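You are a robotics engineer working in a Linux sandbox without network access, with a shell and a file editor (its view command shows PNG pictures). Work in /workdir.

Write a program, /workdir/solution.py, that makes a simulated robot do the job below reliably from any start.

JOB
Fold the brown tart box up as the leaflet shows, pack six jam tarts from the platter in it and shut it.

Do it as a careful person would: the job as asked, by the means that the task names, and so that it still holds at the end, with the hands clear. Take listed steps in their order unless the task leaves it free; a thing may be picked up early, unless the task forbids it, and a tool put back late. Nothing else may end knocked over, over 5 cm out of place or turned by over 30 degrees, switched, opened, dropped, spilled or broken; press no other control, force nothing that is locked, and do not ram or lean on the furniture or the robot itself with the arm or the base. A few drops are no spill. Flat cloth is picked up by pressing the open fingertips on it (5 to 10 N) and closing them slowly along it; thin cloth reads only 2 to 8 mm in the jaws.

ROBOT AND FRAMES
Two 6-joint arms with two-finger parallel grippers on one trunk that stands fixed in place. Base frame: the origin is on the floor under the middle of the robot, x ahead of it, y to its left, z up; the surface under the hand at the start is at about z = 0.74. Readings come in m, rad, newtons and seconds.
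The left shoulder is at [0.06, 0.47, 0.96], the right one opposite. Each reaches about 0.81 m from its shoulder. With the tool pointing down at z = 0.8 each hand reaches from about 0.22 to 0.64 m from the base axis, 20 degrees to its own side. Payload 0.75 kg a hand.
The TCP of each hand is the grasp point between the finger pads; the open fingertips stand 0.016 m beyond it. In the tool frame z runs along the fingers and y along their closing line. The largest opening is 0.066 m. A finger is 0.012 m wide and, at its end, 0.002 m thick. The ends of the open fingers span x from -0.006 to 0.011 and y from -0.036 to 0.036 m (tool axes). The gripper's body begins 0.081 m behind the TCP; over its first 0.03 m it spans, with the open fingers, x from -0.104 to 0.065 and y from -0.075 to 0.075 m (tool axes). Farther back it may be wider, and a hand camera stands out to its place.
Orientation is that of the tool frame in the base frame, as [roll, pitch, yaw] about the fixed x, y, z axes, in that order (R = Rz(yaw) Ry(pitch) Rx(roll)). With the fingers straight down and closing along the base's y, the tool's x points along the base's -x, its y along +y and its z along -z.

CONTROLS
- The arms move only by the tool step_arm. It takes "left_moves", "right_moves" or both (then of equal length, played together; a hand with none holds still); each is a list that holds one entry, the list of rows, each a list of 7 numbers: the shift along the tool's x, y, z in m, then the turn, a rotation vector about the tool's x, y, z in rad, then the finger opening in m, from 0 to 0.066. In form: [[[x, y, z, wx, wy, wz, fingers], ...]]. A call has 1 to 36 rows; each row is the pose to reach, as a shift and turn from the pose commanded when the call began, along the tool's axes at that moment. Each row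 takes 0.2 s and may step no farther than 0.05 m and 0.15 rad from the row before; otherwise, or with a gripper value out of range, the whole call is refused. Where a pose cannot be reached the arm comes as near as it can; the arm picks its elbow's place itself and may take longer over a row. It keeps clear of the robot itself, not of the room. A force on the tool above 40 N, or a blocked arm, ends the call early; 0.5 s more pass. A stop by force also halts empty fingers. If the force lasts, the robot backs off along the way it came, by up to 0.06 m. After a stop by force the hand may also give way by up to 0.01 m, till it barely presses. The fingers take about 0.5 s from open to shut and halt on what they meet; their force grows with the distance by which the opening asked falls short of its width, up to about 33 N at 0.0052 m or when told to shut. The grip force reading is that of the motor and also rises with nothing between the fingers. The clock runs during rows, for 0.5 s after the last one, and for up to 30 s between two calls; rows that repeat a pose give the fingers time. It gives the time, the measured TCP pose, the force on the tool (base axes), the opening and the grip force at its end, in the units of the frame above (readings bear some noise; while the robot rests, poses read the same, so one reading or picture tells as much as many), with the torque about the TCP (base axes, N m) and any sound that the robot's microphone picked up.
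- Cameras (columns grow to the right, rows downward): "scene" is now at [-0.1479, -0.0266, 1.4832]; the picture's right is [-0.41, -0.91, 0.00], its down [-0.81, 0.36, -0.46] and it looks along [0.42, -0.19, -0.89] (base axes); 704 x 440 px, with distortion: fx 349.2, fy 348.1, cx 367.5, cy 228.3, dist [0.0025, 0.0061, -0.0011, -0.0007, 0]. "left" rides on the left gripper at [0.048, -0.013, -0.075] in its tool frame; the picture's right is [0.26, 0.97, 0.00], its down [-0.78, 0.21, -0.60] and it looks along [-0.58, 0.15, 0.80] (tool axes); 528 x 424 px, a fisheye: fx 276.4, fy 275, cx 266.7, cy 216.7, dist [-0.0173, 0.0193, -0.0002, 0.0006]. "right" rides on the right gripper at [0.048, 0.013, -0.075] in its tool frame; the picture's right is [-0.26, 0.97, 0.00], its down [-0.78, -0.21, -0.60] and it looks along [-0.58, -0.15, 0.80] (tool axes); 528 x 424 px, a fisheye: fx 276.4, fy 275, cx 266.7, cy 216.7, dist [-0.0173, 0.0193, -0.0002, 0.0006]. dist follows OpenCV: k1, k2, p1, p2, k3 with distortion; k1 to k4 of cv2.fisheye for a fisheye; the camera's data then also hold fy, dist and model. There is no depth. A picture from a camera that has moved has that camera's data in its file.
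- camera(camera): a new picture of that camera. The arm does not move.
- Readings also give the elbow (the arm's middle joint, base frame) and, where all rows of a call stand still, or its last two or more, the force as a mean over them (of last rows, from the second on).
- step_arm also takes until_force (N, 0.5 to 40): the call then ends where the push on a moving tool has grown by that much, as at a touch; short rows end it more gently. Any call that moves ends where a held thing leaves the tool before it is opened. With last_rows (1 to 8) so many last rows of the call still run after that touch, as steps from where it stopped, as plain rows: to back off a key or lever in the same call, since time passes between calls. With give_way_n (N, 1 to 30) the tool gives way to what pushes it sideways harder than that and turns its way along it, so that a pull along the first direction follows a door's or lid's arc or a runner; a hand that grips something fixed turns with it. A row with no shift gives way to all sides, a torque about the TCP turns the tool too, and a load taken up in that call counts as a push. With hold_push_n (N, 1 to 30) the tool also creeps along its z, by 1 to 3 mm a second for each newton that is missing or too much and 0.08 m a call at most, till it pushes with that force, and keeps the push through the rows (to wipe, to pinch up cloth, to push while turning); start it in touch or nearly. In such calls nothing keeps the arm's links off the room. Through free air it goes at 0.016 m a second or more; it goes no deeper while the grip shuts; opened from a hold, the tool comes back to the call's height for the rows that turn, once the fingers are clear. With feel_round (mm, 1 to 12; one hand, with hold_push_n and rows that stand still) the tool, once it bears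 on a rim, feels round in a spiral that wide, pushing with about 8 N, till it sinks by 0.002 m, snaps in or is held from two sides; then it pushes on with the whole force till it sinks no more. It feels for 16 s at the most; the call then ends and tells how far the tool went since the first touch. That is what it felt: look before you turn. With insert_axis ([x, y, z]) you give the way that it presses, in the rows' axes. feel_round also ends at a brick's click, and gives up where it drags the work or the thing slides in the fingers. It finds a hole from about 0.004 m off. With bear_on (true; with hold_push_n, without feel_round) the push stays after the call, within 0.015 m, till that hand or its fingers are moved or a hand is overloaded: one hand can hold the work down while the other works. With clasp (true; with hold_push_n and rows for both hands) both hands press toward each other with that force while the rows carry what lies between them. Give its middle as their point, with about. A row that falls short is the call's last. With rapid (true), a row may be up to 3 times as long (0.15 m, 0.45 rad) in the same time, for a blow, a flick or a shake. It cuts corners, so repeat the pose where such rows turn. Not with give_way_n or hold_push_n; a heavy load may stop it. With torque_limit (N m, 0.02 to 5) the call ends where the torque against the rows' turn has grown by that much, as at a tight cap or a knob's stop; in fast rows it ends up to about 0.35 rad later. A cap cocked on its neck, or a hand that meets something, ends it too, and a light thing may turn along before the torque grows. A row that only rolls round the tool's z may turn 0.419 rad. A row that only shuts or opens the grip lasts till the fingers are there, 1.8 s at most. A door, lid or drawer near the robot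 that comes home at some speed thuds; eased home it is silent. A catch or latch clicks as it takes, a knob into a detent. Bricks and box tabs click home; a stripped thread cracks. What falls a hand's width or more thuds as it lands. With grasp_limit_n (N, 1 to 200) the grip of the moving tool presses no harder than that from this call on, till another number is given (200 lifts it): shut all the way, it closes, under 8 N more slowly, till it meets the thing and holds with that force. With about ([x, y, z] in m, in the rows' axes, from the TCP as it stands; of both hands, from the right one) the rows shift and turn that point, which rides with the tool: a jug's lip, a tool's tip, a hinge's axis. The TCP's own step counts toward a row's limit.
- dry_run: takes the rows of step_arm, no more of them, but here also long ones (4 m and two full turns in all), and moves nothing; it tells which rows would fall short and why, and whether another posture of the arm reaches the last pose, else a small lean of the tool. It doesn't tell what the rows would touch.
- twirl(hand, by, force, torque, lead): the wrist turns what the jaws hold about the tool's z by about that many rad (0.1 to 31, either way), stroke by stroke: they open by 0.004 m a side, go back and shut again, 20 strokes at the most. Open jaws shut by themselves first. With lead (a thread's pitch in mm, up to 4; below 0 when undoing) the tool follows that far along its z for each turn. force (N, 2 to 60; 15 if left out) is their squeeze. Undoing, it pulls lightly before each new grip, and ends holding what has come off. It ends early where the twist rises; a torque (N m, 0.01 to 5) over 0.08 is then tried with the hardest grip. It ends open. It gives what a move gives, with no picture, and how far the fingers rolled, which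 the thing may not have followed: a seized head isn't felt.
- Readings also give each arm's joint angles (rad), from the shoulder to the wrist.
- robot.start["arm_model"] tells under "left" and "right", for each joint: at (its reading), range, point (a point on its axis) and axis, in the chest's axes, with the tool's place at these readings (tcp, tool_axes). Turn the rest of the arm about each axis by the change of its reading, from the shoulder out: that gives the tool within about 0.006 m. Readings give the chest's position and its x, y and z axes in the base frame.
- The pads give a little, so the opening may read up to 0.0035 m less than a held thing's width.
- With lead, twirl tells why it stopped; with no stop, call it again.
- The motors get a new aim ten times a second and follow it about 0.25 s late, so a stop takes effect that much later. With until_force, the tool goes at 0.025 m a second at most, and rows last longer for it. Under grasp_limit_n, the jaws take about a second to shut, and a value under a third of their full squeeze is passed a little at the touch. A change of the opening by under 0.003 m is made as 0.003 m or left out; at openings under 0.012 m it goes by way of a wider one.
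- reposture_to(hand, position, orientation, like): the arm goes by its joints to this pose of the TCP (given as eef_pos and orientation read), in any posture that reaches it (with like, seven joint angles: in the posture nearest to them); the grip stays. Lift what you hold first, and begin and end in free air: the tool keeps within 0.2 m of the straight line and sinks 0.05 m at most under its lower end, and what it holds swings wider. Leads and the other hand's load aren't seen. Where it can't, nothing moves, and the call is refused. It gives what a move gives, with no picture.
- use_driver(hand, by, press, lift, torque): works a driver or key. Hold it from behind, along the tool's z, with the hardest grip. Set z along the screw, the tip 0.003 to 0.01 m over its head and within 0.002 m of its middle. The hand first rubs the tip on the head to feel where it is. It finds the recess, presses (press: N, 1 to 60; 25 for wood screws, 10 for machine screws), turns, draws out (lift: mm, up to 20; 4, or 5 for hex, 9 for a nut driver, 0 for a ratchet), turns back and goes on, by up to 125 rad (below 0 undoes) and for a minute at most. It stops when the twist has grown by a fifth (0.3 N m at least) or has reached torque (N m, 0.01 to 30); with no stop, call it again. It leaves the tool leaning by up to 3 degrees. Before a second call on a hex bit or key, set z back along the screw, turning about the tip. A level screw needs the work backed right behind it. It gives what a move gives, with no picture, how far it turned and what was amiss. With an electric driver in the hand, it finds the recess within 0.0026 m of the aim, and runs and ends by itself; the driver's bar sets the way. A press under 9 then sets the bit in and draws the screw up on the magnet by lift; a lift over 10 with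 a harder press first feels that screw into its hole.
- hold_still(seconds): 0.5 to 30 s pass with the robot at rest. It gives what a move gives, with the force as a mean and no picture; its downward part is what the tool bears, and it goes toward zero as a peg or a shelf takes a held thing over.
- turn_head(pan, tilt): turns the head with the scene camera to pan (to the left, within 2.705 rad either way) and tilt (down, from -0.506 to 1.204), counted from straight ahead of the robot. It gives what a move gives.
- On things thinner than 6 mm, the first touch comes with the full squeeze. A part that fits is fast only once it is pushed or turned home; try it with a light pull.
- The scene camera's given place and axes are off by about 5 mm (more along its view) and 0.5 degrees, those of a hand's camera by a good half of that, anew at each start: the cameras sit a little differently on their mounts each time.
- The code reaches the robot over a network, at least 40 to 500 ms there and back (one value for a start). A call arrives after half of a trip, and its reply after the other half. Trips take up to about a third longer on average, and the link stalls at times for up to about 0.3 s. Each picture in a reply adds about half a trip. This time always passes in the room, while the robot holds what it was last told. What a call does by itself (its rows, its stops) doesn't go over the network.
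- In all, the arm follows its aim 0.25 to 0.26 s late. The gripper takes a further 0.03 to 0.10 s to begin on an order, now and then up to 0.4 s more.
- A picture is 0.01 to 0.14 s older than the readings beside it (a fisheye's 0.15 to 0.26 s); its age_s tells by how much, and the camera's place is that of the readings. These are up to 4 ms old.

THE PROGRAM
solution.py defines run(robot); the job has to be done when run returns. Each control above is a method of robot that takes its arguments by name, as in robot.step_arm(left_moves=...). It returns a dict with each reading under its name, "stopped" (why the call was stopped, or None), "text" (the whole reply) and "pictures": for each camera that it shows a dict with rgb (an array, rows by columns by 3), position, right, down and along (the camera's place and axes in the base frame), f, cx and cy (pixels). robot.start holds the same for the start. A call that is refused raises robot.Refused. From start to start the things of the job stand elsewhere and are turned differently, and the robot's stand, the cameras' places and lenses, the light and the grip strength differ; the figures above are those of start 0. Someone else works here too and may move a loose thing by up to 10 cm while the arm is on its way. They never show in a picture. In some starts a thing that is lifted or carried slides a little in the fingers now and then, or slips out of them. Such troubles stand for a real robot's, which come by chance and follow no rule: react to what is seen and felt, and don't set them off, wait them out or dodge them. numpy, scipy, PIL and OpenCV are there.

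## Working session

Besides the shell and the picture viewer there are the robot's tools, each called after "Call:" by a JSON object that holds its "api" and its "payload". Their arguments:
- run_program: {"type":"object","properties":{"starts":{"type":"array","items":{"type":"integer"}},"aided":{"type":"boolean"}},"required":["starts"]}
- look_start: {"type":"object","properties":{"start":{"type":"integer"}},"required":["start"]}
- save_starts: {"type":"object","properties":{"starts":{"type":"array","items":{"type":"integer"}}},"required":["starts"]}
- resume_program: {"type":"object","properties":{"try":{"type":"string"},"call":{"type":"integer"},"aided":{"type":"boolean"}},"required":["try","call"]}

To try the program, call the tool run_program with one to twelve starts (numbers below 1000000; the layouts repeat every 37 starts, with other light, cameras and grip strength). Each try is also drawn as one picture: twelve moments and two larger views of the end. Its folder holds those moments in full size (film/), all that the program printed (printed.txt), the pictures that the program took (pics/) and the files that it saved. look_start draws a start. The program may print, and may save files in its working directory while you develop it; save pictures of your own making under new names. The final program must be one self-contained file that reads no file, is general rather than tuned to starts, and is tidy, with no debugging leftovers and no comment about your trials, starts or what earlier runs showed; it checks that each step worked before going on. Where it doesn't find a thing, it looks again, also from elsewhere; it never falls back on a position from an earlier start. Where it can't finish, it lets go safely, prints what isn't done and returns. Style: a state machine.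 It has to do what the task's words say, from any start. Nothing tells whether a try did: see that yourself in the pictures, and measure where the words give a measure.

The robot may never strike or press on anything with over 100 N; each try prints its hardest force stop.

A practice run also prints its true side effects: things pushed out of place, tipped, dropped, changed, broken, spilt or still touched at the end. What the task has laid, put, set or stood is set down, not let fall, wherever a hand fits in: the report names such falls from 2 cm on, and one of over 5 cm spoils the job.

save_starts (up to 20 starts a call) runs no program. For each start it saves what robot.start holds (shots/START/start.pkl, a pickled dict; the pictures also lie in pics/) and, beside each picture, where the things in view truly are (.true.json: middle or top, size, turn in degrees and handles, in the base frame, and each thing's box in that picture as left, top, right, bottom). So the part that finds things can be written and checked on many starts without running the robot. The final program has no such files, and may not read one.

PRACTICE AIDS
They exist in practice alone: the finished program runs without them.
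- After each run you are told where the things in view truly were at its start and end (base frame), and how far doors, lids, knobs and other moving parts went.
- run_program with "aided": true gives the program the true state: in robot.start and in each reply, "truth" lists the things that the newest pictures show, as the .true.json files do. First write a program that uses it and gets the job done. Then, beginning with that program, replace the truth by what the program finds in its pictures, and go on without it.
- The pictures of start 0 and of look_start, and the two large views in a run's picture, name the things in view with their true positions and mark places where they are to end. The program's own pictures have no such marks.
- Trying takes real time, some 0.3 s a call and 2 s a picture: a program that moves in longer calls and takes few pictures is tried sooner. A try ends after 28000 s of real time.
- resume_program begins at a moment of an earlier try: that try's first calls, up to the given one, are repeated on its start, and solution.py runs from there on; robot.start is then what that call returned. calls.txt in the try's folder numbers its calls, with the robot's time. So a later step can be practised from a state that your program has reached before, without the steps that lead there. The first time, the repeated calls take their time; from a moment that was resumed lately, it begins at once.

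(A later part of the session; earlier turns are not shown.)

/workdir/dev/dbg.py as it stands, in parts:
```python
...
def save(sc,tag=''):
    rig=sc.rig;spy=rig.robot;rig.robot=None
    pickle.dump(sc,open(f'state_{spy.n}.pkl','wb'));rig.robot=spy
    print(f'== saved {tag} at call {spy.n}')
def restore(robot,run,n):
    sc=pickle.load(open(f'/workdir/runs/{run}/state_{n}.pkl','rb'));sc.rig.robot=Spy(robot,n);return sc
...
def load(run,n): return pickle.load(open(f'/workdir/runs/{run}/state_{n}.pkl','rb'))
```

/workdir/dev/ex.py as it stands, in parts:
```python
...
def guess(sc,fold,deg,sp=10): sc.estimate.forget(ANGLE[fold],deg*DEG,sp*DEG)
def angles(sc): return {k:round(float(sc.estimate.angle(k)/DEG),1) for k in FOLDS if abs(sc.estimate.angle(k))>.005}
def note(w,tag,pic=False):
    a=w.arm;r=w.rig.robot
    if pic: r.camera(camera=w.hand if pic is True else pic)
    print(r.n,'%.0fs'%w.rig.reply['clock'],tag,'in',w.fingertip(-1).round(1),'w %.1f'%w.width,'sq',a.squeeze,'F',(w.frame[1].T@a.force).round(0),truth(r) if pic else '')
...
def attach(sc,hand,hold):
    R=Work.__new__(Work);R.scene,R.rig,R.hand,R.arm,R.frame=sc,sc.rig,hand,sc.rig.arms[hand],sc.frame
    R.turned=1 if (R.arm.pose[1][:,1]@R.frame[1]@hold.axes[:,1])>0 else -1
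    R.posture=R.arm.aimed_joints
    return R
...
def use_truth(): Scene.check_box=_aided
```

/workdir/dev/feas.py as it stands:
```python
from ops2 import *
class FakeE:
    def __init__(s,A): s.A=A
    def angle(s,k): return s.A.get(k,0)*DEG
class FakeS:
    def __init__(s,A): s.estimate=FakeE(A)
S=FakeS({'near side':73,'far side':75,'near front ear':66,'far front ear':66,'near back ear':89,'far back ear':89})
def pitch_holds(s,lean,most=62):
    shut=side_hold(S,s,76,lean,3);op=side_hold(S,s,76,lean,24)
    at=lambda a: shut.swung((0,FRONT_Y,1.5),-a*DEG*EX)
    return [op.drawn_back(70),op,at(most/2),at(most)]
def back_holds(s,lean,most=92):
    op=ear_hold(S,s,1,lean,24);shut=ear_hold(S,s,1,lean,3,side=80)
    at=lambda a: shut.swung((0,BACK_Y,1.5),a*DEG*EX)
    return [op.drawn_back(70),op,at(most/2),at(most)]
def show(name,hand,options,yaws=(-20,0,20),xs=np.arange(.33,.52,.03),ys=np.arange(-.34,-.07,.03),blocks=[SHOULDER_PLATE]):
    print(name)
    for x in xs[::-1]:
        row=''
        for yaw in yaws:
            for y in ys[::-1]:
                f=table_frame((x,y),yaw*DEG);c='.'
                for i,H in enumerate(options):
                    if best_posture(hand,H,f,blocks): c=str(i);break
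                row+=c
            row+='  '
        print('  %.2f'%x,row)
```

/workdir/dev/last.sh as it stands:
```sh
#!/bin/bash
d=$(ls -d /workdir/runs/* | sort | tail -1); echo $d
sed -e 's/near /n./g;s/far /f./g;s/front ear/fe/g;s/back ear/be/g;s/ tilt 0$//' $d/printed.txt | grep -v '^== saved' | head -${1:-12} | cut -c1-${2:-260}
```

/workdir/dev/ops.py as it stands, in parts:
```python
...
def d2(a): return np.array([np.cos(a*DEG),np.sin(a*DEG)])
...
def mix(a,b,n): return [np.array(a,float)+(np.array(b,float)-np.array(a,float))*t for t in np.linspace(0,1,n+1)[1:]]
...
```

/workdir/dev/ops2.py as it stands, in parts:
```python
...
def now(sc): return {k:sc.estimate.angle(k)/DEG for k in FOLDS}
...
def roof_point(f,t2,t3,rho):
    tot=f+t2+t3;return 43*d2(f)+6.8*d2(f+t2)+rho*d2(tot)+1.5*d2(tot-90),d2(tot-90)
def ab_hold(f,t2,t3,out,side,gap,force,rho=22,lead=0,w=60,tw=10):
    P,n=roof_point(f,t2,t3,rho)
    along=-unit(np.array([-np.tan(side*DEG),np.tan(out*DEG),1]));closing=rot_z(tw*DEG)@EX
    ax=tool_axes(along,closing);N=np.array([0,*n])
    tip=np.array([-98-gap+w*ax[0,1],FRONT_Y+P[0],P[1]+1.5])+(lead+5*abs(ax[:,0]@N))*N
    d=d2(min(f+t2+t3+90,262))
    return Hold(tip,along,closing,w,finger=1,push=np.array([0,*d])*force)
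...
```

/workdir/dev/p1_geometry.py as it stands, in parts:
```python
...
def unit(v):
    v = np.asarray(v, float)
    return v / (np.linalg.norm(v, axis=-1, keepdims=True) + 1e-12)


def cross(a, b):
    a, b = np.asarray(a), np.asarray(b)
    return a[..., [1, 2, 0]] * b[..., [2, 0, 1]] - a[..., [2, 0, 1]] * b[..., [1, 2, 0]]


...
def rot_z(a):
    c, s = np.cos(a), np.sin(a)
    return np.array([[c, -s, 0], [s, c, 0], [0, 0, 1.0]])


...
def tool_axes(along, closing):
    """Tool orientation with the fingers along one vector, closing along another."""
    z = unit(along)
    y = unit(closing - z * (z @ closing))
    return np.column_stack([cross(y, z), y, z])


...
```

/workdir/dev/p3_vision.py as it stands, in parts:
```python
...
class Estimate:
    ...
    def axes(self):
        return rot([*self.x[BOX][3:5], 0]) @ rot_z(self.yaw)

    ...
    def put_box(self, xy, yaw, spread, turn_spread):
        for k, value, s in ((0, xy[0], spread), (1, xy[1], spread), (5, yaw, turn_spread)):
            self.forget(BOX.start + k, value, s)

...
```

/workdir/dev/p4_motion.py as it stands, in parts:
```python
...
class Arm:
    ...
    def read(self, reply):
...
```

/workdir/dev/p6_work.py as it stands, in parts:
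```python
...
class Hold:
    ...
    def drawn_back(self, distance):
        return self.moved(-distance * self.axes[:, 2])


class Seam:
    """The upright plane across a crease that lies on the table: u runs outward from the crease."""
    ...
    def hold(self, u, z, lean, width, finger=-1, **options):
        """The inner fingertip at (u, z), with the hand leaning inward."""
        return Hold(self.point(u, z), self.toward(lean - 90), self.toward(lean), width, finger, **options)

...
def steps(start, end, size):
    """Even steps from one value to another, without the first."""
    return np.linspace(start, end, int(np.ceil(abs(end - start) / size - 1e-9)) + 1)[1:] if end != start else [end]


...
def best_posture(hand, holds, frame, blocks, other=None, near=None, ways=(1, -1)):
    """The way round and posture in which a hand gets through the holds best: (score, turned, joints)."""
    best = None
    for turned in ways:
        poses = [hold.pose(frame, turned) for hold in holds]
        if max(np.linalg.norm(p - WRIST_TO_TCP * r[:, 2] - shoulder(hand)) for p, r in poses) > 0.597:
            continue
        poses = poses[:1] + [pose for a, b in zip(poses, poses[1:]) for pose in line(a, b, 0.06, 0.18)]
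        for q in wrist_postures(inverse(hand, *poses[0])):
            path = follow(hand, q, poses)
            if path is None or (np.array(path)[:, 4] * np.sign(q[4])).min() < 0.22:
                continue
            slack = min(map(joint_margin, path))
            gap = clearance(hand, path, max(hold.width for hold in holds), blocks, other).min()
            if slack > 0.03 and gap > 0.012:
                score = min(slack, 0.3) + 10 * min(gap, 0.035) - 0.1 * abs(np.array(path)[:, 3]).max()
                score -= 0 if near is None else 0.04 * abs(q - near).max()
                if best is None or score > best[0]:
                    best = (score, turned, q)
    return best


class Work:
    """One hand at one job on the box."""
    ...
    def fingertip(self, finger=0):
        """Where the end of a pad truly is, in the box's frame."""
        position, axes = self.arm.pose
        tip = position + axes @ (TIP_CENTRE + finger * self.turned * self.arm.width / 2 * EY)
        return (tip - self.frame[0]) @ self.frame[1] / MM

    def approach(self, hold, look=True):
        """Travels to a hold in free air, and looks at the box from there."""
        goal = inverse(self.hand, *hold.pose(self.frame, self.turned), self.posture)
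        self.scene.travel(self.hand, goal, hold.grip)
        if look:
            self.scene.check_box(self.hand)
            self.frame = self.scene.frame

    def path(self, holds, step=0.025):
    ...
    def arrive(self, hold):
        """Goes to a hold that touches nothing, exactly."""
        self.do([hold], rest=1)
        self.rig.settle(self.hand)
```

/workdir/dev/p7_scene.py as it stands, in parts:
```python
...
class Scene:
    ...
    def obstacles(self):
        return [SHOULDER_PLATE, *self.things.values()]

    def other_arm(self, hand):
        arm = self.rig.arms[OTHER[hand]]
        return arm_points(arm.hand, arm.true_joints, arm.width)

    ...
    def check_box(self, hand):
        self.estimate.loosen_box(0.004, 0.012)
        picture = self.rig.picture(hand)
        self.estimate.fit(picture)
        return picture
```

```bash
cd /workdir/dev; cat > /tmp/t.py <<'EOF'
import sys;sys.path.insert(0,'/workdir/dev')
from feas import *
show('pitch near: lean -15,-30; far','right',[pitch_holds(-1,-15),pitch_holds(-1,-30),pitch_holds(1,-15),pitch_holds(1,-30)])
sc=load('101_start3',248);print(sc.estimate.origin,sc.estimate.yaw/DEG,angles(sc))
EOF
python /tmp/t.py
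```

```text
pitch near: lean -15,-30; far
  0.51 .........0  ....100011  1100000000  
  0.48 ........00  .....0....  1000000011  
  0.45 ........0.  ....00....  1111111113  
  0.42 .......00.  ....0.....  ........33  
  0.39 ......000.  .........3  .......332  
  0.36 .........3  ........33  .......322  
  0.33 .......333  .......332  ......3222  
[ 0.42 -0.27  0.74] -4.323847008466586 {'front': 15.0, 'top': 15.0, 'inner': 70.0, 'back': 30.6, 'lid': -6.9, 'far side': 76.6, 'far front ear': 67.1, 'far back ear': 87.4, 'near side': 73.1, 'near front ear': 65.7, 'near back ear': 90.0}
```

```bash
cd /workdir; cat >> dev/ops2.py <<'EOF'
def wall_at(s,angle,y,lean,width,r=13,**o):
    up=np.cos(angle*DEG)*s*EX+np.sin(angle*DEG)*EZ
    return Hold(np.array([s*SIDE_X,y,1.5])+r*up,-(np.cos(lean*DEG)*up+np.sin(lean*DEG)*EY),cross(up,EY),width,**o)
def hold_far(sc,y=-35,lean=-18,push=36):
    a=now(sc)['far side']+4
    H=lambda ang,p=push: wall_at(1,ang,y,lean,3,grip=0,push=p)
    op=wall_at(1,a,y,lean,26)
    r=Work(sc,'right',[op.drawn_back(70),op,H(91)])
    r.approach(op.drawn_back(70),look=False);r.arrive(op);r.do([H(a,0)]*4+[H(a)]*2,rest=2);note(r,'held')
    return r,H,op,a
EOF
cat > solution.py <<'EOF'
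import sys;sys.path.insert(0,'/workdir/dev')
from ops2 import *
def run(robot):
    sc=restore(robot,'101_start3',251);r=sc.rig.robot;e=sc.estimate;use_truth()
    guess(sc,'top',1,1);guess(sc,'inner',57,2);sc.check_box('right')
    R,H,op,a0=hold_far(sc)
    K=[(15,1,57,36,8,30,0),(40,1,63,30,14,30,2),(70,2,74,24,22,30,4),(90,3,78,22,28,22,5),(90,4,80,22,30,0,5),(90,12,98,20,26,0,8),(90,25,110,18,22,0,8)]
    AB=lambda k,**o: ab_hold(*k,w=64,tw=0,rho=19,**o)
    first=AB(K[0],lead=12)
    plan=[first.drawn_back(55),first]+[AB(k) for k in K]
    why('left',plan,sc.frame,sc.obstacles,sc.other_arm('left'))
    w=Work(sc,'left',plan)
    w.approach(first.drawn_back(55));w.arrive(first);note(w,'start',True);save(sc)
    for i,(a,b) in enumerate(zip(K,K[1:])):
        if i==2: R.do([H(t) for t in steps(a0,91,5)],rest=1);note(R,'far up')
        w.do([AB(k) for k in [a]+mix(a,b,4)],rest=1);note(w,'%s B %s want %s'%(b[:3],w.fingertip(1).round(0),(AB(b).middle/MM+32*AB(b).axes[:,1]).round(0)),True);save(sc)
    note(w,'scene','scene');save(sc)
EOF
cat > /tmp/t.py <<'EOF'
import sys;sys.path.insert(0,'/workdir/dev')
from ops2 import *
sc=load('103_start3',269);sc.estimate.put_box((.407,-.203),-4*DEG,.001,.01)
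K=[(15,1,57,36,8,30,0),(40,1,63,30,14,30,2),(70,2,74,24,22,30,4),(90,3,78,22,28,22,5),(90,4,80,22,30,0,5),(90,12,98,20,26,0,8),(90,25,110,18,22,0,8)]
AB=lambda k,**o: ab_hold(*k,w=64,tw=0,rho=19,**o)
first=AB(K[0],lead=12)
plan=[first.drawn_back(55),first]+[AB(k) for k in K]
why('left',plan,sc.frame,sc.obstacles,sc.other_arm('left'))
why('right',[wall_at(1,75,-35,-18,26).drawn_back(70),wall_at(1,75,-35,-18,26),wall_at(1,91,-35,-18,26)],sc.frame,sc.obstacles)
EOF
python /tmp/t.py
```

```text
left 1 reach 0.568 q4 0.33..0.80 margin [1.8  0.2  0.61 2.08 1.39 1.57] gaps [ 19.64  79.12 171.64 212.45 159.58 162.96 100.52  88.53] other 109
left 1 reach 0.568 q4 -0.80..-0.33 margin [ 1.8   0.2   0.61 -0.6   1.03 -0.11] gaps [ 19.64  79.12 171.64 212.45 159.58 162.96 100.52  88.53] other 109
left -1 reach 0.561 q4 0.32..0.76 margin [ 1.81  0.23  0.67  2.02  1.43 -0.13] gaps [ 19.64  78.54 171.06 211.56 159.23 132.67  99.58  87.27] other 119
left -1 reach 0.561 q4 -0.76..-0.32 margin [ 1.81  0.23  0.67 -0.62  1.07  1.5 ] gaps [ 19.64  78.54 171.06 211.56 159.23 132.67  99.58  87.27] other 119
right 1 reach 0.530 q4 0.76..1.33 margin [2.69 0.37 0.91 2.63 0.86 1.62] gaps [156.9  199.41 281.75 361.96 202.13 368.26 282.63 210.73] 
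right 1 reach 0.530 q4 -1.33..-0.76 margin [2.69 0.37 0.91 0.3  0.5  1.23] gaps [156.9  199.41 281.75 361.96 202.13 368.26 282.63 210.73] 
right -1 reach 0.526 q4 0.75..1.32 margin [2.71 0.38 0.93 2.63 0.87 1.25] gaps [157.68 217.71 315.3  399.37 227.92 404.8  314.43 234.58] 
right -1 reach 0.526 q4 -1.32..-0.75 margin [2.71 0.38 0.93 0.3  0.51 1.6 ] gaps [157.68 217.71 315.3  399.37 227.92 404.8  314.43 234.58] 
```

```bash
cd /workdir; sed -i '/^    why(/d' solution.py
```

```text
(no output)
```

Call:
{"api": "resume_program", "payload": {"try": "101_start3", "call": 251, "aided": true}}

```text
start 3: the program ran to its end; ended at 449 s after 29 calls; force stops 0; side effects: tart box inner is still touched; tart box left side is still touched; picture: runs/105_start3/film.png
truly, at the start (base frame, m): brown tart box middle [0.439, -0.214, 0.742], turned 173.0 degrees; jam tart middle [0.573, 0.11, 0.761], turned 18.0 degrees; brown tart box inside top [0.438, -0.215, 0.743], turned 173.0 degrees; jam tart middle [0.577, 0.196, 0.761], turned 42.0 degrees; jam tart middle [0.566, 0.018, 0.761], turned 32.0 degrees; jam tart middle [0.491, 0.204, 0.761], turned 78.0 degrees; jam tart middle [0.486, 0.11, 0.761], turned 1.0 degrees; jam tart middle [0.483, 0.027, 0.761], turned 43.0 degrees; brown tart box front wall middle [0.454, -0.091, 0.742], turned to -0.1 degrees (shut 90.0, open 0.0); brown tart box right front ear middle [0.338, -0.074, 0.742], turned to 0.0 degrees (shut 90.0, open 0.0); brown tart box wall top middle [0.458, -0.067, 0.742], turned to -0.0 degrees (shut 90.0, open 0.0); brown tart box right side middle [0.321, -0.198, 0.742], turned to 0.0 degrees (shut 90.0, open 0.0); brown tart box inner wall middle [0.461, -0.042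, 0.742], turned to -0.0 degrees (shut 90.0, open 0.0); brown tart box left front ear middle [0.572, -0.104, 0.742], turned to 0.0 degrees (shut 90.0, open 0.0); brown tart box left side middle [0.556, -0.229, 0.742], turned to 0.0 degrees (shut 90.0, open 0.0); platter middle [0.529, 0.111, 0.745], turned -3.0 degrees
truly, at the end (base frame, m): brown tart box middle [0.408, -0.21, 0.741], turned 175.0 degrees; jam tart middle [0.574, 0.114, 0.761], turned 17.0 degrees; brown tart box inside top [0.408, -0.211, 0.743], turned 175.0 degrees; jam tart middle [0.579, 0.2, 0.761], turned 41.0 degrees; jam tart middle [0.565, 0.023, 0.761], turned 31.0 degrees; jam tart middle [0.493, 0.209, 0.761], turned 77.0 degrees; jam tart middle [0.487, 0.116, 0.761], turned 1.0 degrees; jam tart middle [0.483, 0.033, 0.761], turned 43.0 degrees; brown tart box right front ear middle [0.336, -0.12, 0.767], turned to 123.4 degrees (shut 90.0, open 0.0); brown tart box left side middle [0.504, -0.217, 0.763], turned to 90.7 degrees (shut 90.0, open 0.0); brown tart box left back ear middle [0.472, -0.314, 0.763], turned to 88.2 degrees (shut 90.0, open 0.0); brown tart box right side middle [0.308, -0.202, 0.763], turned to 77.6 degrees (shut 90.0, open 0.0); brown tart box inner wall middle [0.415, -0.128, 0.79], turned to 89.8 degrees (shut 90.0, open 0.0); brown tart box wall top middle [0.417, -0.107, 0.788], turned to 6.8 degrees (shut 90.0, open 0.0); brown tart box front wall middle [0.417, -0.107, 0.763], turned to 87.3 degrees (shut 90.0, open 0.0); brown tart box back wall middle [0.399, -0.33, 0.751], turned to 25.1 degrees (shut 90.0, open 0.0)
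truly, parts that move: brown tart box front wall turns from 90 (shut) to 0 (open) degrees: -0.1 at the start, -0.1 to 87.3 on the way, 87.3 at the end; brown tart box right front ear turns from 90 (shut) to 0 (open) degrees: 0 at the start, 0 to 123.4 on the way, 123.4 at the end; brown tart box wall top turns from 90 (shut) to 0 (open) degrees: -0 at the start, -0 to 7.3 on the way, 6.8 at the end; brown tart box right side turns from 90 (shut) to 0 (open) degrees: 0 at the start, 0 to 77.6 on the way, 77.6 at the end; brown tart box inner wall turns from 90 (shut) to 0 (open) degrees: -0 at the start, -0 to 90.5 on the way, 89.8 at the end; brown tart box left front ear turns from 90 (shut) to 0 (open) degrees: 0 at the start, 0 to 89.4 on the way, 89.4 at the end; brown tart box left side turns from 90 (shut) to 0 (open) degrees: 0 at the start, 0 to 90.7 on the way, 90.7 at the end; brown tart box right back ear turns from 90 (shut) to 0 (open) degrees: 90 at the start, 90 to 90 on the way, 90 at the end
nner=56.6 top=1.2 far front ear=66.7 front=15.2 box=[0.408, -0.209] -5.0 tilt 0
266 433s start in [-127.3  169.6   21.6] w 66.0 sq 0.1 F [ 2. -3. -3.] far side=74.6 far back ear=88.2 near front ear=63.3 inner=56.6 top=1.2 front=15.2 back=25.1 far front ear=66.7 near side=72.9 box=[0.408, -0.209] -5.0 tilt 0
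== saved  at call 266
268 436s (40, 1, 63) B [-65. 141.  53.] want [-65. 140.  53.] in [-129.1  133.8   40.6] w 66.0 sq 0.1 F [-3.  5.  2.] far side=74.6 near front ear=63.3 far back ear=88.2 inner=70.2 top=3.0 front=26.7 back=25.1 near side=72.9 far front ear=66.7 box=[0.408, -0.209] -5.0 tilt 0
== saved  at call 268
270 438s (70, 2, 74) B [-64. 109.  58.] want [-68. 104.  61.] in [-125.5   99.2   37.4] w 66.0 sq 0.1 F [-2.  8.  1.] near front ear=69.0 far side=74.7 far back ear=88.2 inner=90.5 top=6.9 front=45.6 near side=70.5 back=25.1 far front ear=72.4 box=[0.408, -0.209] -5.0 tilt 0
== saved  at call 270
271 440s far up in [ 98.3 -34.5  14.6] w 2.0 sq 33.1 F [ 2.  2. 19.] 
273 442s (90, 3, 78) B [-64.  84.  57.] want [-63.  83.  57.] in [-122.7   72.7   30.1] w 66.0 sq 0.1 F [-3.  6.  6.] near front ear=101.7 far side=90.3 far back ear=88.2 near side=70.1 inner=90.4 top=7.3 front=71.2 back=25.1 far front ear=88.5 near back ear=90.0 box=[0.408, -0.21] -5.0 tilt 0
== saved  at call 273
275 444s (90, 4, 80) B [-54.  74.  58.] want [-42.  83.  56.] in [-112.9   63.6   28.8] w 66.0 sq 0.0 F [-6.  6.  5.] near front ear=106.4 far side=90.5 far back ear=88.2 near side=71.7 inner=89.9 top=6.8 front=76.2 back=25.1 far front ear=88.9 near back ear=90.0 box=[0.408, -0.21] -5.0 tilt 0
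== saved  at call 275
277 446s (90, 12, 98) B [-54.  68.  55.] want [-40.  81.  49.] in [-114.4   59.8   29. ] w 66.0 sq 0.1 F [-5.  3.  8.] near front ear=115.7 far side=90.6 far back ear=88.2 near side=74.3 inner=89.6 top=6.8 front=82.5 back=25.1 far front ear=89.2 near back ear=90.0 box=[0.408, -0.21] -5.0 tilt 0
== saved  at call 277
279 448s (90, 25, 110) B [-55.  63.  53.] want [-38.  81.  41.] in [-116.3   57.9   30. ] w 66.0 sq 0.0 F [-6.  2. 11.] near front ear=123.3 far side=90.7 far back ear=88.2 near side=77.4 inner=89.7 top=6.8 front=87.2 back=25.1 far front ear=89.4 near back ear=90.0 box=[0.408, -0.21] -5.0 tilt 0
== saved  at call 279
280 448s scene in [-116.3   57.9   30. ] w 66.0 sq 0.0 F [-6.  2. 11.] near front ear=123.4 far side=90.7 far back ear=88.2 near side=77.5 inner=89.8 top=6.8 front=87.3 back=25.1 box=[0.408, -0.21] -5.0 tilt 0
== saved  at call 280
```

```bash
cd /workdir; dev/last.sh 14
```

```text
/workdir/runs/105_start3
   aided 253 n.side=73.0 f.side=71.4 n.fe=63.3 f.fe=66.7 n.be=90.0 front=15.2 f.be=88.2 inner=56.6 box=[0.408, -0.21] -4.0
257 421s held in [101.7 -34.6  13.8] w 2.0 sq 33.2 F [-0. -0. 22.] 
   aided 260 f.side=74.5 f.be=88.2 n.fe=63.3 back=25.1 inner=56.6 top=1.2 f.fe=66.7 front=15.2 box=[0.408, -0.209] -5.0
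266 433s start in [-127.3  169.6   21.6] w 66.0 sq 0.1 F [ 2. -3. -3.] f.side=74.6 f.be=88.2 n.fe=63.3 inner=56.6 top=1.2 front=15.2 back=25.1 f.fe=66.7 n.side=72.9 box=[0.408, -0.209] -5.0
268 436s (40, 1, 63) B [-65. 141.  53.] want [-65. 140.  53.] in [-129.1  133.8   40.6] w 66.0 sq 0.1 F [-3.  5.  2.] f.side=74.6 n.fe=63.3 f.be=88.2 inner=70.2 top=3.0 front=26.7 back=25.1 n.side=72.9 f.fe=66.7 box=[0.408, -0.209] -5.0
270 438s (70, 2, 74) B [-64. 109.  58.] want [-68. 104.  61.] in [-125.5   99.2   37.4] w 66.0 sq 0.1 F [-2.  8.  1.] n.fe=69.0 f.side=74.7 f.be=88.2 inner=90.5 top=6.9 front=45.6 n.side=70.5 back=25.1 f.fe=72.4 box=[0.408, -0.209] -5.0
271 440s f.up in [ 98.3 -34.5  14.6] w 2.0 sq 33.1 F [ 2.  2. 19.] 
273 442s (90, 3, 78) B [-64.  84.  57.] want [-63.  83.  57.] in [-122.7   72.7   30.1] w 66.0 sq 0.1 F [-3.  6.  6.] n.fe=101.7 f.side=90.3 f.be=88.2 n.side=70.1 inner=90.4 top=7.3 front=71.2 back=25.1 f.fe=88.5 n.be=90.0 box=[0.408, -0.21] -5.0
275 444s (90, 4, 80) B [-54.  74.  58.] want [-42.  83.  56.] in [-112.9   63.6   28.8] w 66.0 sq 0.0 F [-6.  6.  5.] n.fe=106.4 f.side=90.5 f.be=88.2 n.side=71.7 inner=89.9 top=6.8 front=76.2 back=25.1 f.fe=88.9 n.be=90.0 box=[0.408, -0.21] -5.0
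277 446s (90, 12, 98) B [-54.  68.  55.] want [-40.  81.  49.] in [-114.4   59.8   29. ] w 66.0 sq 0.1 F [-5.  3.  8.] n.fe=115.7 f.side=90.6 f.be=88.2 n.side=74.3 inner=89.6 top=6.8 front=82.5 back=25.1 f.fe=89.2 n.be=90.0 box=[0.408, -0.21] -5.0
279 448s (90, 25, 110) B [-55.  63.  53.] want [-38.  81.  41.] in [-116.3   57.9   30. ] w 66.0 sq 0.0 F [-6.  2. 11.] n.fe=123.3 f.side=90.7 f.be=88.2 n.side=77.4 inner=89.7 top=6.8 front=87.2 back=25.1 f.fe=89.4 n.be=90.0 box=[0.408, -0.21] -5.0
280 448s scene in [-116.3   57.9   30. ] w 66.0 sq 0.0 F [-6.  2. 11.] n.fe=123.4 f.side=90.7 f.be=88.2 n.side=77.5 inner=89.8 top=6.8 front=87.3 back=25.1 box=[0.408, -0.21] -5.0
```

```bash
cd /workdir
cat >> dev/ops2.py <<'EOF'
def ab2(f,t2,t3,out,side,w,force,bx=-60,rho=22,lead=0,tw=10):
    P,n=roof_point(f,t2,t3,rho)
    along=-unit(np.array([-np.tan(side*DEG),np.tan(out*DEG),1]));closing=rot_z(tw*DEG)@EX
    ax=tool_axes(along,closing);N=np.array([0,*n])
    tip=np.array([bx,FRONT_Y+P[0],P[1]+1.5])+(lead+5*abs(ax[:,0]@N))*N
    d=d2(min(f+t2+t3+78,262))
    return Hold(tip,along,closing,w,finger=1,push=np.array([0,*d])*force+np.interp(w,(42,55),(1.2,0))*EX)
def tipB(h,f=1): return (h.middle/MM+f*h.width/MM/2*h.axes[:,1]).round(0)
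EOF
cat > /tmp/k.py <<'EOF'
K=[(15,1,57,42,14,66,0),(19,3,75,36,18,66,2),(32,5,84,28,26,66,3.5),(58,6,86,20,33,66,4),(60,6,86,20,33,40,4),(90,6,88,20,31,40,5),(90,12,102,18,28,40,7),(90,25,108,18,24,40,8)]
EOF
cat > /tmp/t.py <<'EOF'
import sys;sys.path.insert(0,'/workdir/dev')
from ops2 import *
exec(open('/tmp/k.py').read())
sc=load('105_start3',266)
first=ab2(*K[0],lead=12)
for k in K: print(k,tipB(ab2(*k)),tipB(ab2(*k),-1))
plan=[first.drawn_back(55),first]+[ab2(*k) for k in K]
why('left',plan,sc.frame,sc.obstacles+[TABLE],sc.other_arm('left'))
EOF
python /tmp/t.py
```

```text
(15, 1, 57, 42, 14, 66, 0) [-60. 162.  34.] [-124.  148.   31.]
(19, 3, 75, 36, 18, 66, 2) [-60. 151.  40.] [-123.  134.   33.]
(32, 5, 84, 28, 26, 66, 3.5) [-60. 135.  49.] [-120.  114.   31.]
(58, 6, 86, 20, 33, 66, 4) [-60. 109.  57.] [-115.   86.   29.]
(60, 6, 86, 20, 33, 40, 4) [-60. 107.  57.] [-94.  93.  40.]
(90, 6, 88, 20, 31, 40, 5) [-60.  79.  54.] [-94.  65.  38.]
(90, 12, 102, 18, 28, 40, 7) [-60.  78.  47.] [-95.  66.  32.]
(90, 25, 108, 18, 24, 40, 8) [-60.  79.  40.] [-96.  67.  28.]
left 1 reach 0.563 q4 0.19..0.78 margin [1.79 0.23 0.65 1.51 1.41 1.12] gaps [ 18.62  74.08 167.64 203.33 158.72 148.46  91.94  84.56  20.71] other 139
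left 1 reach 0.563 q4 -0.78..-0.19 margin [ 1.79  0.23  0.65 -0.78  1.05 -0.46] gaps [ 18.62  74.08 167.64 203.33 158.72 148.46  91.94  84.56  20.71] other 139
left -1 reach 0.556 q4 0.17..0.74 margin [ 1.8   0.25  0.71  1.42  1.45 -0.49] gaps [ 18.51  73.94 167.29 202.65 158.6  143.82  91.21  84.15  20.71] other 150
left -1 reach 0.556 q4 -0.74..-0.17 margin [ 1.8   0.25  0.71 -0.8   1.09  1.03] gaps [ 18.51  73.94 167.29 202.65 158.6  143.82  91.21  84.15  20.71] other 150
```

```bash
cd /workdir; sed -i 's/def ab2(f,t2,t3,out,side,w,force,bx=-60,rho=22,lead=0,tw=10)/def ab2(f,t2,t3,out,side,w,force,bx=-60,rho=23,lead=0,tw=20)/' dev/ops2.py
cat > /tmp/k.py <<'EOF'
K=[(15,1,57,38,22,66,0),(19,3,75,34,24,66,2),(32,5,84,26,30,66,3.5),(60,6,87,17,38,66,4),(61,6,87,17,38,44,4),(90,6,88,17,36,44,5),(90,12,102,17,31,43,7),(90,25,108,17,26,42,8)]
EOF
python /tmp/t.py
```

```text
(15, 1, 57, 38, 22, 66, 0) [-60. 162.  35.] [-121.  136.   31.]
(19, 3, 75, 34, 24, 66, 2) [-60. 151.  41.] [-119.  123.   34.]
(32, 5, 84, 26, 30, 66, 3.5) [-60. 135.  50.] [-115.  103.   33.]
(60, 6, 87, 17, 38, 66, 4) [-60. 106.  57.] [-109.   72.   29.]
(61, 6, 87, 17, 38, 44, 4) [-60. 105.  57.] [-93.  83.  39.]
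(90, 6, 88, 17, 36, 44, 5) [-60.  78.  54.] [-94.  55.  36.]
(90, 12, 102, 17, 31, 43, 7) [-60.  77.  47.] [-95.  57.  32.]
(90, 25, 108, 17, 26, 42, 8) [-60.  78.  39.] [-96.  59.  28.]
left 1 reach 0.568 q4 0.09..0.81 margin [1.76 0.2  0.6  1.63 1.38 1.44] gaps [ 14.13  75.09 184.2  217.21 174.31 160.36 106.67  94.18  21.27] other 130
left 1 reach 0.568 q4 -0.81..-0.09 margin [ 1.76  0.2   0.6  -0.89  1.02 -0.73] gaps [ 14.13  75.09 184.2  217.21 174.31 160.36 106.67  94.18  21.27] other 130
left -1 reach 0.561 q4 0.08..0.77 margin [ 1.76  0.23  0.67  1.34  1.42 -0.76] gaps [ 13.83  75.09 184.06 216.72 174.46 159.51 106.2   94.42  21.27] other 147
left -1 reach 0.561 q4 -0.77..-0.08 margin [ 1.76  0.23  0.67 -0.92  1.06  1.14] gaps [ 13.83  75.09 184.06 216.72 174.46 159.51 106.2   94.42  21.27] other 147
```

```bash
cd /workdir; sed -i 's/def ab2(f,t2,t3,out,side,w,force,bx=-60,rho=23,lead=0,tw=20)/def ab2(f,t2,t3,out,side,w,force,bx,tw,rho=23,lead=0)/' dev/ops2.py
cat > /tmp/k.py <<'EOF'
K=[(15,1,57,37,10,66,0,-66,2),(19,3,75,33,16,66,2,-66,6),(32,5,84,26,26,66,3.5,-66,13),(60,6,87,17,38,66,4,-66,20),(61,6,87,17,38,42,4,-62,20),(90,6,88,17,36,42,5,-62,20),(90,12,102,17,31,41,7,-62,20),(90,25,108,17,26,40,8,-62,20)]
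EOF
python /tmp/t.py
cat > solution.py <<EOF
import sys;sys.path.insert(0,'/workdir/dev')
from ops2 import *
def run(robot):
    sc=restore(robot,'101_start3',251);r=sc.rig.robot;e=sc.estimate;use_truth()
    guess(sc,'top',1,1);guess(sc,'inner',57,2);sc.check_box('right')
    R,H,op,a0=hold_far(sc)
    $(cat /tmp/k.py)
    first=ab2(*K[0],lead=12)
    w=Work(sc,'left',[first.drawn_back(55),first]+[ab2(*k) for k in K])
    w.approach(first.drawn_back(55));w.arrive(first);note(w,'start');save(sc)
    for i,(a,b) in enumerate(zip(K,K[1:])):
        if i==3: R.do([H(t) for t in steps(a0,91,5)],rest=1)
        w.do([ab2(*k) for k in [a]+mix(a,b,4)],rest=1);note(w,'%s B %s want %s'%(b[:3],w.fingertip(1).round(0),tipB(ab2(*b))),True);save(sc)
    note(w,'scene','scene');save(sc)
EOF
```

```text
(15, 1, 57, 37, 10, 66, 0, -66, 2) [-66. 162.  35.] [-131.  155.   28.]
(19, 3, 75, 33, 16, 66, 2, -66, 6) [-66. 151.  42.] [-130.  138.   32.]
(32, 5, 84, 26, 26, 66, 3.5, -66, 13) [-66. 135.  50.] [-125.  111.   33.]
(60, 6, 87, 17, 38, 66, 4, -66, 20) [-66. 106.  57.] [-115.   72.   29.]
(61, 6, 87, 17, 38, 42, 4, -62, 20) [-62. 105.  57.] [-93.  84.  39.]
(90, 6, 88, 17, 36, 42, 5, -62, 20) [-62.  78.  54.] [-94.  56.  37.]
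(90, 12, 102, 17, 31, 41, 7, -62, 20) [-62.  77.  47.] [-95.  58.  33.]
(90, 25, 108, 17, 26, 40, 8, -62, 20) [-62.  78.  39.] [-96.  60.  28.]
left 1 reach 0.567 q4 0.26..0.81 margin [1.75 0.2  0.61 1.99 1.38 1.49] gaps [  8.15  79.4  172.36 211.2  161.64 160.53 100.65  90.91  21.55] other 132
left 1 reach 0.567 q4 -0.81..-0.26 margin [ 1.75  0.2   0.61 -0.9   1.02 -0.75] gaps [  8.15  79.4  172.36 211.2  161.64 160.53 100.65  90.91  21.55] other 132
left -1 reach 0.560 q4 0.24..0.77 margin [ 1.75  0.23  0.68  1.92  1.42 -0.78] gaps [  7.85  78.77 171.82 210.34 161.33 134.25  99.76  88.18  21.55] other 148
left -1 reach 0.560 q4 -0.77..-0.24 margin [ 1.75  0.23  0.68 -0.92  1.06  1.41] gaps [  7.85  78.77 171.82 210.34 161.33 134.25  99.76  88.18  21.55] other 148
```

Call:
{"api": "resume_program", "payload": {"try": "101_start3", "call": 251, "aided": true}}

```text
start 3: the program crashed; ended at 424 s after 8 calls; force stops 0; side effects: tart box left side is still touched; picture: runs/106_start3/film.png
truly, at the start (base frame, m): brown tart box middle [0.439, -0.214, 0.742], turned 173.0 degrees; jam tart middle [0.573, 0.11, 0.761], turned 18.0 degrees; brown tart box inside top [0.438, -0.215, 0.743], turned 173.0 degrees; jam tart middle [0.577, 0.196, 0.761], turned 42.0 degrees; jam tart middle [0.566, 0.018, 0.761], turned 32.0 degrees; jam tart middle [0.491, 0.204, 0.761], turned 78.0 degrees; jam tart middle [0.486, 0.11, 0.761], turned 1.0 degrees; jam tart middle [0.483, 0.027, 0.761], turned 43.0 degrees; brown tart box front wall middle [0.454, -0.091, 0.742], turned to -0.1 degrees (shut 90.0, open 0.0); brown tart box right front ear middle [0.338, -0.074, 0.742], turned to 0.0 degrees (shut 90.0, open 0.0); brown tart box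 wall top middle [0.458, -0.067, 0.742], turned to -0.0 degrees (shut 90.0, open 0.0); brown tart box right side middle [0.321, -0.198, 0.742], turned to 0.0 degrees (shut 90.0, open 0.0); brown tart box inner wall middle [0.461, -0.042, 0.742], turned to -0.0 degrees (shut 90.0, open 0.0); brown tart box left front ear middle [0.572, -0.104, 0.742], turned to 0.0 degrees (shut 90.0, open 0.0); brown tart box left side middle [0.556, -0.229, 0.742], turned to 0.0 degrees (shut 90.0, open 0.0); platter middle [0.529, 0.111, 0.745], turned -3.0 degrees
truly, at the end (base frame, m): brown tart box middle [0.407, -0.209, 0.741], turned 175.0 degrees; jam tart middle [0.574, 0.114, 0.761], turned 17.0 degrees; brown tart box inside top [0.407, -0.211, 0.743], turned 175.0 degrees; jam tart middle [0.579, 0.2, 0.761], turned 41.0 degrees; jam tart middle [0.565, 0.023, 0.761], turned 31.0 degrees; jam tart middle [0.493, 0.209, 0.761], turned 77.0 degrees; jam tart middle [0.487, 0.116, 0.761], turned 1.0 degrees; jam tart middle [0.483, 0.033, 0.761], turned 43.0 degrees; brown tart box left side middle [0.509, -0.217, 0.762], turned to 74.4 degrees (shut 90.0, open 0.0); brown tart box left back ear middle [0.478, -0.314, 0.769], turned to 88.2 degrees (shut 90.0, open 0.0); brown tart box back wall middle [0.398, -0.33, 0.751], turned to 25.1 degrees (shut 90.0, open 0.0); brown tart box left front ear middle [0.494, -0.107, 0.769], turned to 66.7 degrees (shut 90.0, open 0.0); brown tart box left lid wing middle [0.497, -0.449, 0.799], turned to 0.1 degrees (shut 90.0, open 0.0); brown tart box right back ear middle [0.32, -0.301, 0.769], turned to 90.0 degrees (shut 90.0, open 0.0); brown tart box front wall middle [0.417, -0.087, 0.747], turned to 15.2 degrees (shut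 90.0, open 0.0); brown tart box right side middle [0.305, -0.201, 0.762], turned to 72.9 degrees (shut 90.0, open 0.0)
truly, parts that move: brown tart box front wall turns from 90 (shut) to 0 (open) degrees: -0.1 at the start, -0.1 to 15.2 on the way, 15.2 at the end; brown tart box right front ear turns from 90 (shut) to 0 (open) degrees: 0 at the start, 0 to 63.3 on the way, 63.3 at the end; brown tart box wall top turns from 90 (shut) to 0 (open) degrees: -0 at the start, -0 to -0 on the way, -0 at the end; brown tart box right side turns from 90 (shut) to 0 (open) degrees: 0 at the start, 0 to 73 on the way, 72.9 at the end; brown tart box inner wall turns from 90 (shut) to 0 (open) degrees: -0 at the start, -0 to 56.6 on the way, 56.6 at the end; brown tart box left front ear turns from 90 (shut) to 0 (open) degrees: 0 at the start, 0 to 66.7 on the way, 66.7 at the end; brown tart box left side turns from 90 (shut) to 0 (open) degrees: 0 at the start, 0 to 74.4 on the way, 74.4 at the end; brown tart box right back ear turns from 90 (shut) to 0 (open) degrees: 90 at the start, 90 to 90 on the way, 90 at the end
   aided 253 near side=73.0 far side=71.4 near front ear=63.3 far front ear=66.7 near back ear=90.0 front=15.2 far back ear=88.2 inner=56.6 box=[0.408, -0.21] -4.0 tilt 0
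259 424s held in [100.4 -35.6  13. ] w 2.0 sq 33.0 F [-1. -0. 21.] 
Traceback (most recent call last):
  File "solution.py", line 9, in run
    w=Work(sc,'left',[first.drawn_back(55),first]+[ab2(*k) for k in K])
  File "/workdir/dev/p6_work.py", line 103, in __init__
    raise Trouble(f"the {hand} hand can't work where the box stands")
lib.Trouble: the left hand can't work where the box stands
```

```bash
cd /workdir; sed -i 's/(60,6,87,17,38,66,4,-66,20),(61,6,87,17,38,42,4,-62,20),(90,6,88,17,36,42,5,-62,20)/(60,6,87,16,34,66,4,-65,18),(61,6,87,16,36,42,4,-62,18),(90,6,88,16,34,42,5,-62,18)/' /tmp/k.py solution.py; python /tmp/t.py | sed -n '4,6p;9p'
```

```text
(60, 6, 87, 16, 34, 66, 4, -65, 18) [-65. 106.  57.] [-117.   76.   30.]
(61, 6, 87, 16, 36, 42, 4, -62, 18) [-62. 105.  57.] [-94.  85.  39.]
(90, 6, 88, 16, 34, 42, 5, -62, 18) [-62.  78.  54.] [-95.  58.  37.]
left 1 reach 0.567 q4 0.26..0.82 margin [1.77 0.2  0.61 1.99 1.37 1.49] gaps [ 11.23  79.4  172.36 211.2  161.64 160.53 100.65  90.91  21.55] other 132
```

```bash
cd /workdir; sed -i 's/if slack > 0.03 and gap > 0.012:/if slack > 0.03 and gap > 0.008:/' dev/p6_work.py
```

```text
(no output)
```

Call:
{"api": "resume_program", "payload": {"try": "101_start3", "call": 251, "aided": true}}

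```text
start 3: the program ran to its end; ended at 449 s after 28 calls; force stops 0; side effects: tart box inner is still touched; tart box left side is still touched; picture: runs/107_start3/film.png
truly, at the start (base frame, m): brown tart box middle [0.439, -0.214, 0.742], turned 173.0 degrees; jam tart middle [0.573, 0.11, 0.761], turned 18.0 degrees; brown tart box inside top [0.438, -0.215, 0.743], turned 173.0 degrees; jam tart middle [0.577, 0.196, 0.761], turned 42.0 degrees; jam tart middle [0.566, 0.018, 0.761], turned 32.0 degrees; jam tart middle [0.491, 0.204, 0.761], turned 78.0 degrees; jam tart middle [0.486, 0.11, 0.761], turned 1.0 degrees; jam tart middle [0.483, 0.027, 0.761], turned 43.0 degrees; brown tart box front wall middle [0.454, -0.091, 0.742], turned to -0.1 degrees (shut 90.0, open 0.0); brown tart box right front ear middle [0.338, -0.074, 0.742], turned to 0.0 degrees (shut 90.0, open 0.0); brown tart box wall top middle [0.458, -0.067, 0.742], turned to -0.0 degrees (shut 90.0, open 0.0); brown tart box right side middle [0.321, -0.198, 0.742], turned to 0.0 degrees (shut 90.0, open 0.0); brown tart box inner wall middle [0.461, -0.042, 0.742], turned to -0.0 degrees (shut 90.0, open 0.0); brown tart box left front ear middle [0.572, -0.104, 0.742], turned to 0.0 degrees (shut 90.0, open 0.0); brown tart box left side middle [0.556, -0.229, 0.742], turned to 0.0 degrees (shut 90.0, open 0.0); platter middle [0.529, 0.111, 0.745], turned -3.0 degrees
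truly, at the end (base frame, m): brown tart box middle [0.408, -0.21, 0.741], turned 175.0 degrees; jam tart middle [0.574, 0.114, 0.761], turned 17.0 degrees; brown tart box inside top [0.408, -0.211, 0.743], turned 175.0 degrees; jam tart middle [0.579, 0.2, 0.761], turned 41.0 degrees; jam tart middle [0.565, 0.023, 0.761], turned 31.0 degrees; jam tart middle [0.493, 0.209, 0.761], turned 77.0 degrees; jam tart middle [0.487, 0.116, 0.761], turned 1.0 degrees; jam tart middle [0.483, 0.033, 0.761], turned 43.0 degrees; brown tart box right front ear middle [0.343, -0.105, 0.767], turned to 89.0 degrees (shut 90.0, open 0.0); brown tart box left side middle [0.504, -0.217, 0.763], turned to 90.5 degrees (shut 90.0, open 0.0); brown tart box left back ear middle [0.472, -0.314, 0.763], turned to 88.2 degrees (shut 90.0, open 0.0); brown tart box right side middle [0.309, -0.202, 0.763], turned to 81.8 degrees (shut 90.0, open 0.0); brown tart box inner wall middle [0.415, -0.126, 0.783], turned to 107.1 degrees (shut 90.0, open 0.0); brown tart box wall top middle [0.416, -0.107, 0.788], turned to 9.1 degrees (shut 90.0, open 0.0); brown tart box front wall middle [0.416, -0.107, 0.763], turned to 87.2 degrees (shut 90.0, open 0.0); brown tart box back wall middle [0.399, -0.33, 0.751], turned to 25.1 degrees (shut 90.0, open 0.0)
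truly, parts that move: brown tart box front wall turns from 90 (shut) to 0 (open) degrees: -0.1 at the start, -0.1 to 90.3 on the way, 87.2 at the end; brown tart box right front ear turns from 90 (shut) to 0 (open) degrees: 0 at the start, 0 to 90.5 on the way, 89 at the end; brown tart box wall top turns from 90 (shut) to 0 (open) degrees: -0 at the start, -0 to 9.1 on the way, 9.1 at the end; brown tart box right side turns from 90 (shut) to 0 (open) degrees: 0 at the start, 0 to 81.8 on the way, 81.8 at the end; brown tart box inner wall turns from 90 (shut) to 0 (open) degrees: -0 at the start, -0 to 107.1 on the way, 107.1 at the end; brown tart box left front ear turns from 90 (shut) to 0 (open) degrees: 0 at the start, 0 to 89.8 on the way, 89.4 at the end; brown tart box left side turns from 90 (shut) to 0 (open) degrees: 0 at the start, 0 to 90.5 on the way, 90.5 at the end; brown tart box right back ear turns from 90 (shut) to 0 (open) degrees: 90 at the start, 90 to 90 on the way, 90 at the end
ck=25.1 inner=56.6 top=1.2 far front ear=66.7 front=15.2 box=[0.408, -0.209] -5.0 tilt 0
263 431s start in [-131.8  166.7   25. ] w 66.0 sq 0.1 F [-2.  3.  1.] 
== saved  at call 263
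265 433s (19, 3, 75) B [-67. 151.  40.] want [-66. 151.  42.] in [-130.4  137.6   30.8] w 66.0 sq 0.1 F [0. 4. 0.] far side=74.7 near front ear=63.3 far back ear=88.2 inner=58.6 top=1.2 front=23.1 back=25.1 far front ear=66.7 near side=72.9 box=[0.408, -0.209] -5.0 tilt 0
== saved  at call 265
267 435s (32, 5, 84) B [-67. 135.  49.] want [-66. 135.  50.] in [-126.3  111.2   32.2] w 66.0 sq 0.1 F [-1.  7.  1.] near front ear=63.3 far side=74.7 far back ear=88.2 inner=75.7 top=4.2 front=34.0 back=25.1 near side=72.9 far front ear=66.7 box=[0.408, -0.209] -5.0 tilt 0
== saved  at call 267
269 438s (60, 6, 87) B [-68. 107.  54.] want [-65. 106.  57.] in [-120.5   76.7   27.9] w 66.0 sq 0.1 F [-4.  8.  4.] near front ear=77.2 far side=74.7 far back ear=88.2 near side=68.6 inner=87.5 top=6.8 front=58.9 back=25.1 far front ear=78.7 box=[0.408, -0.209] -5.0 tilt 0
== saved  at call 269
272 441s (61, 6, 87) B [-69. 103.  54.] want [-62. 105.  57.] in [-101.6   83.6   36.3] w 42.5 sq 0.9 F [-1. -3.  1.] near front ear=81.8 far side=90.1 far back ear=88.2 inner=89.3 top=7.7 near side=79.1 front=60.6 back=25.1 far front ear=87.8 box=[0.408, -0.21] -4.0 tilt 0
== saved  at call 272
274 444s (90, 6, 88) B [-67.  76.  54.] want [-62.  78.  54.] in [-100.7   56.5   36.9] w 42.5 sq 0.9 F [-5.  7.  5.] near front ear=90.5 far side=90.3 far back ear=88.2 near side=80.7 inner=87.8 top=7.2 front=90.3 back=25.1 far front ear=89.8 box=[0.408, -0.21] -4.0 tilt 0
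== saved  at call 274
276 446s (90, 12, 102) B [-66.  73.  49.] want [-62.  77.  47.] in [-100.2   52.9   33.9] w 42.5 sq 1.2 F [ 1. -3.  6.] near front ear=88.8 far side=90.4 far back ear=88.2 near side=80.9 inner=102.9 top=9.1 front=86.7 back=25.1 far front ear=89.4 box=[0.408, -0.21] -4.0 tilt 0
== saved  at call 276
278 448s (90, 25, 108) B [-67.  70.  47.] want [-62.  78.  39.] in [-100.3   52.7   35.2] w 39.5 sq 0.4 F [-2.  2.  8.] near front ear=88.9 far side=90.5 far back ear=88.2 near side=81.6 inner=106.4 top=9.1 front=87.0 back=25.1 far front ear=89.4 box=[0.408, -0.21] -5.0 tilt 0
== saved  at call 278
279 448s scene in [-100.3   52.7   35.2] w 39.5 sq 0.4 F [-2.  2.  8.] near front ear=88.9 far side=90.5 far back ear=88.2 near side=81.7 inner=106.8 top=9.1 front=87.1 back=25.1 box=[0.408, -0.21] -5.0 tilt 0
== saved  at call 279
```

```bash
cd /workdir; cat >> dev/ops2.py <<'EOF'
def tuck(t2,t3,gap,force=0,x=48,rho=29,lean=7,lift=0,grip=None):
    P,n=roof_point(90,t2,t3,rho)
    w=(1.5+gap-P[0])*np.cos(lean*DEG)+(43-P[1])*np.sin(max(lean-4,0)*DEG)
    return Seam(x,FRONT_Y,EY).hold(P[0],P[1]+1.5+lift,lean,w,push=np.array([0,0,-force],float),grip=grip)
EOF
cat > solution.py <<EOF
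import sys;sys.path.insert(0,'/workdir/dev')
from ops2 import *
def run(robot):
    sc=restore(robot,'107_start3',279);r=sc.rig.robot;e=sc.estimate;use_truth()
    $(cat /tmp/k.py)
    w=attach(sc,'left',ab2(*K[-1]));H=lambda ang,p=36: wall_at(1,ang,-35,-18,3,grip=0,push=p);R=attach(sc,'right',H(91));op=wall_at(1,84,-35,-18,26)
    for k in [(90,25,108,17,26,32,8,-64,20),(90,30,108,17,24,32,11,-64,20)]:
        w.do([ab2(*k)]*3,rest=1);note(w,'B %s want %s'%(w.fingertip(1).round(0),tipB(ab2(*k))),True)
    save(sc)
    R.do([H(90,18),H(90,0)]+[op]*3+[op.drawn_back(70)],rest=1);note(R,'let go',True)
    T=[(20,107,7,0),(24,107,0,5),(45,107,0,7),(65,106,0,8),(80,100,0,8),(90,90,0,8)]
    t=Work(sc,'right',[tuck(*T[0],lift=70)]+[tuck(*k) for k in T])
    t.approach(tuck(*T[0],lift=70));t.arrive(tuck(*T[0],lift=8));note(t,'over',True);save(sc)
    for a,b in zip(T,T[1:]):
        t.do([tuck(*k) for k in [a]+mix(a,b,4)],rest=1);note(t,'%s want %s'%(b[:2],tipB(tuck(*b),-1)),True)
    save(sc)
EOF
cat > /tmp/t.py <<'EOF'
import sys;sys.path.insert(0,'/workdir/dev')
from ops2 import *
sc=load('107_start3',279)
T=[(20,107,7,0),(24,107,0,5),(45,107,0,7),(65,106,0,8),(80,100,0,8),(90,90,0,8)]
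for k in T: print(k,tipB(tuck(*k),-1),tuck(*k).width/MM)
why('right',[tuck(*T[0],lift=70)]+[tuck(*k) for k in T],sc.frame,sc.obstacles[:1],sc.other_arm('right'))
EOF
python /tmp/t.py
```

```text
(20, 107, 7, 0) [48. 75. 35.] 35.14511511681874
(24, 107, 0, 5) [48. 76. 33.] 27.545568849552712
(45, 107, 0, 7) [48. 82. 24.] 22.140631335620455
(65, 106, 0, 8) [48. 90. 19.] 14.915421452242125
(80, 100, 0, 8) [48. 94. 17.] 11.080359079098516
(90, 90, 0, 8) [48. 93. 16.] 11.24469501713033
right 1 reach 0.532 q4 0.98..1.17 margin [2.36 0.38 0.9  2.95 1.02 2.31] gaps [157.61] other 29
right 1 reach 0.532 q4 -1.17..-0.98 margin [2.36 0.38 0.9  0.   0.66 0.62] gaps [157.61] other 29
right -1 reach 0.526 q4 0.96..1.15 margin [2.35 0.4  0.94 2.95 1.04 0.63] gaps [157.8] other -8
right -1 reach 0.526 q4 -1.15..-0.96 margin [2.35 0.4  0.94 0.   0.68 2.3 ] gaps [157.8] other -8
```

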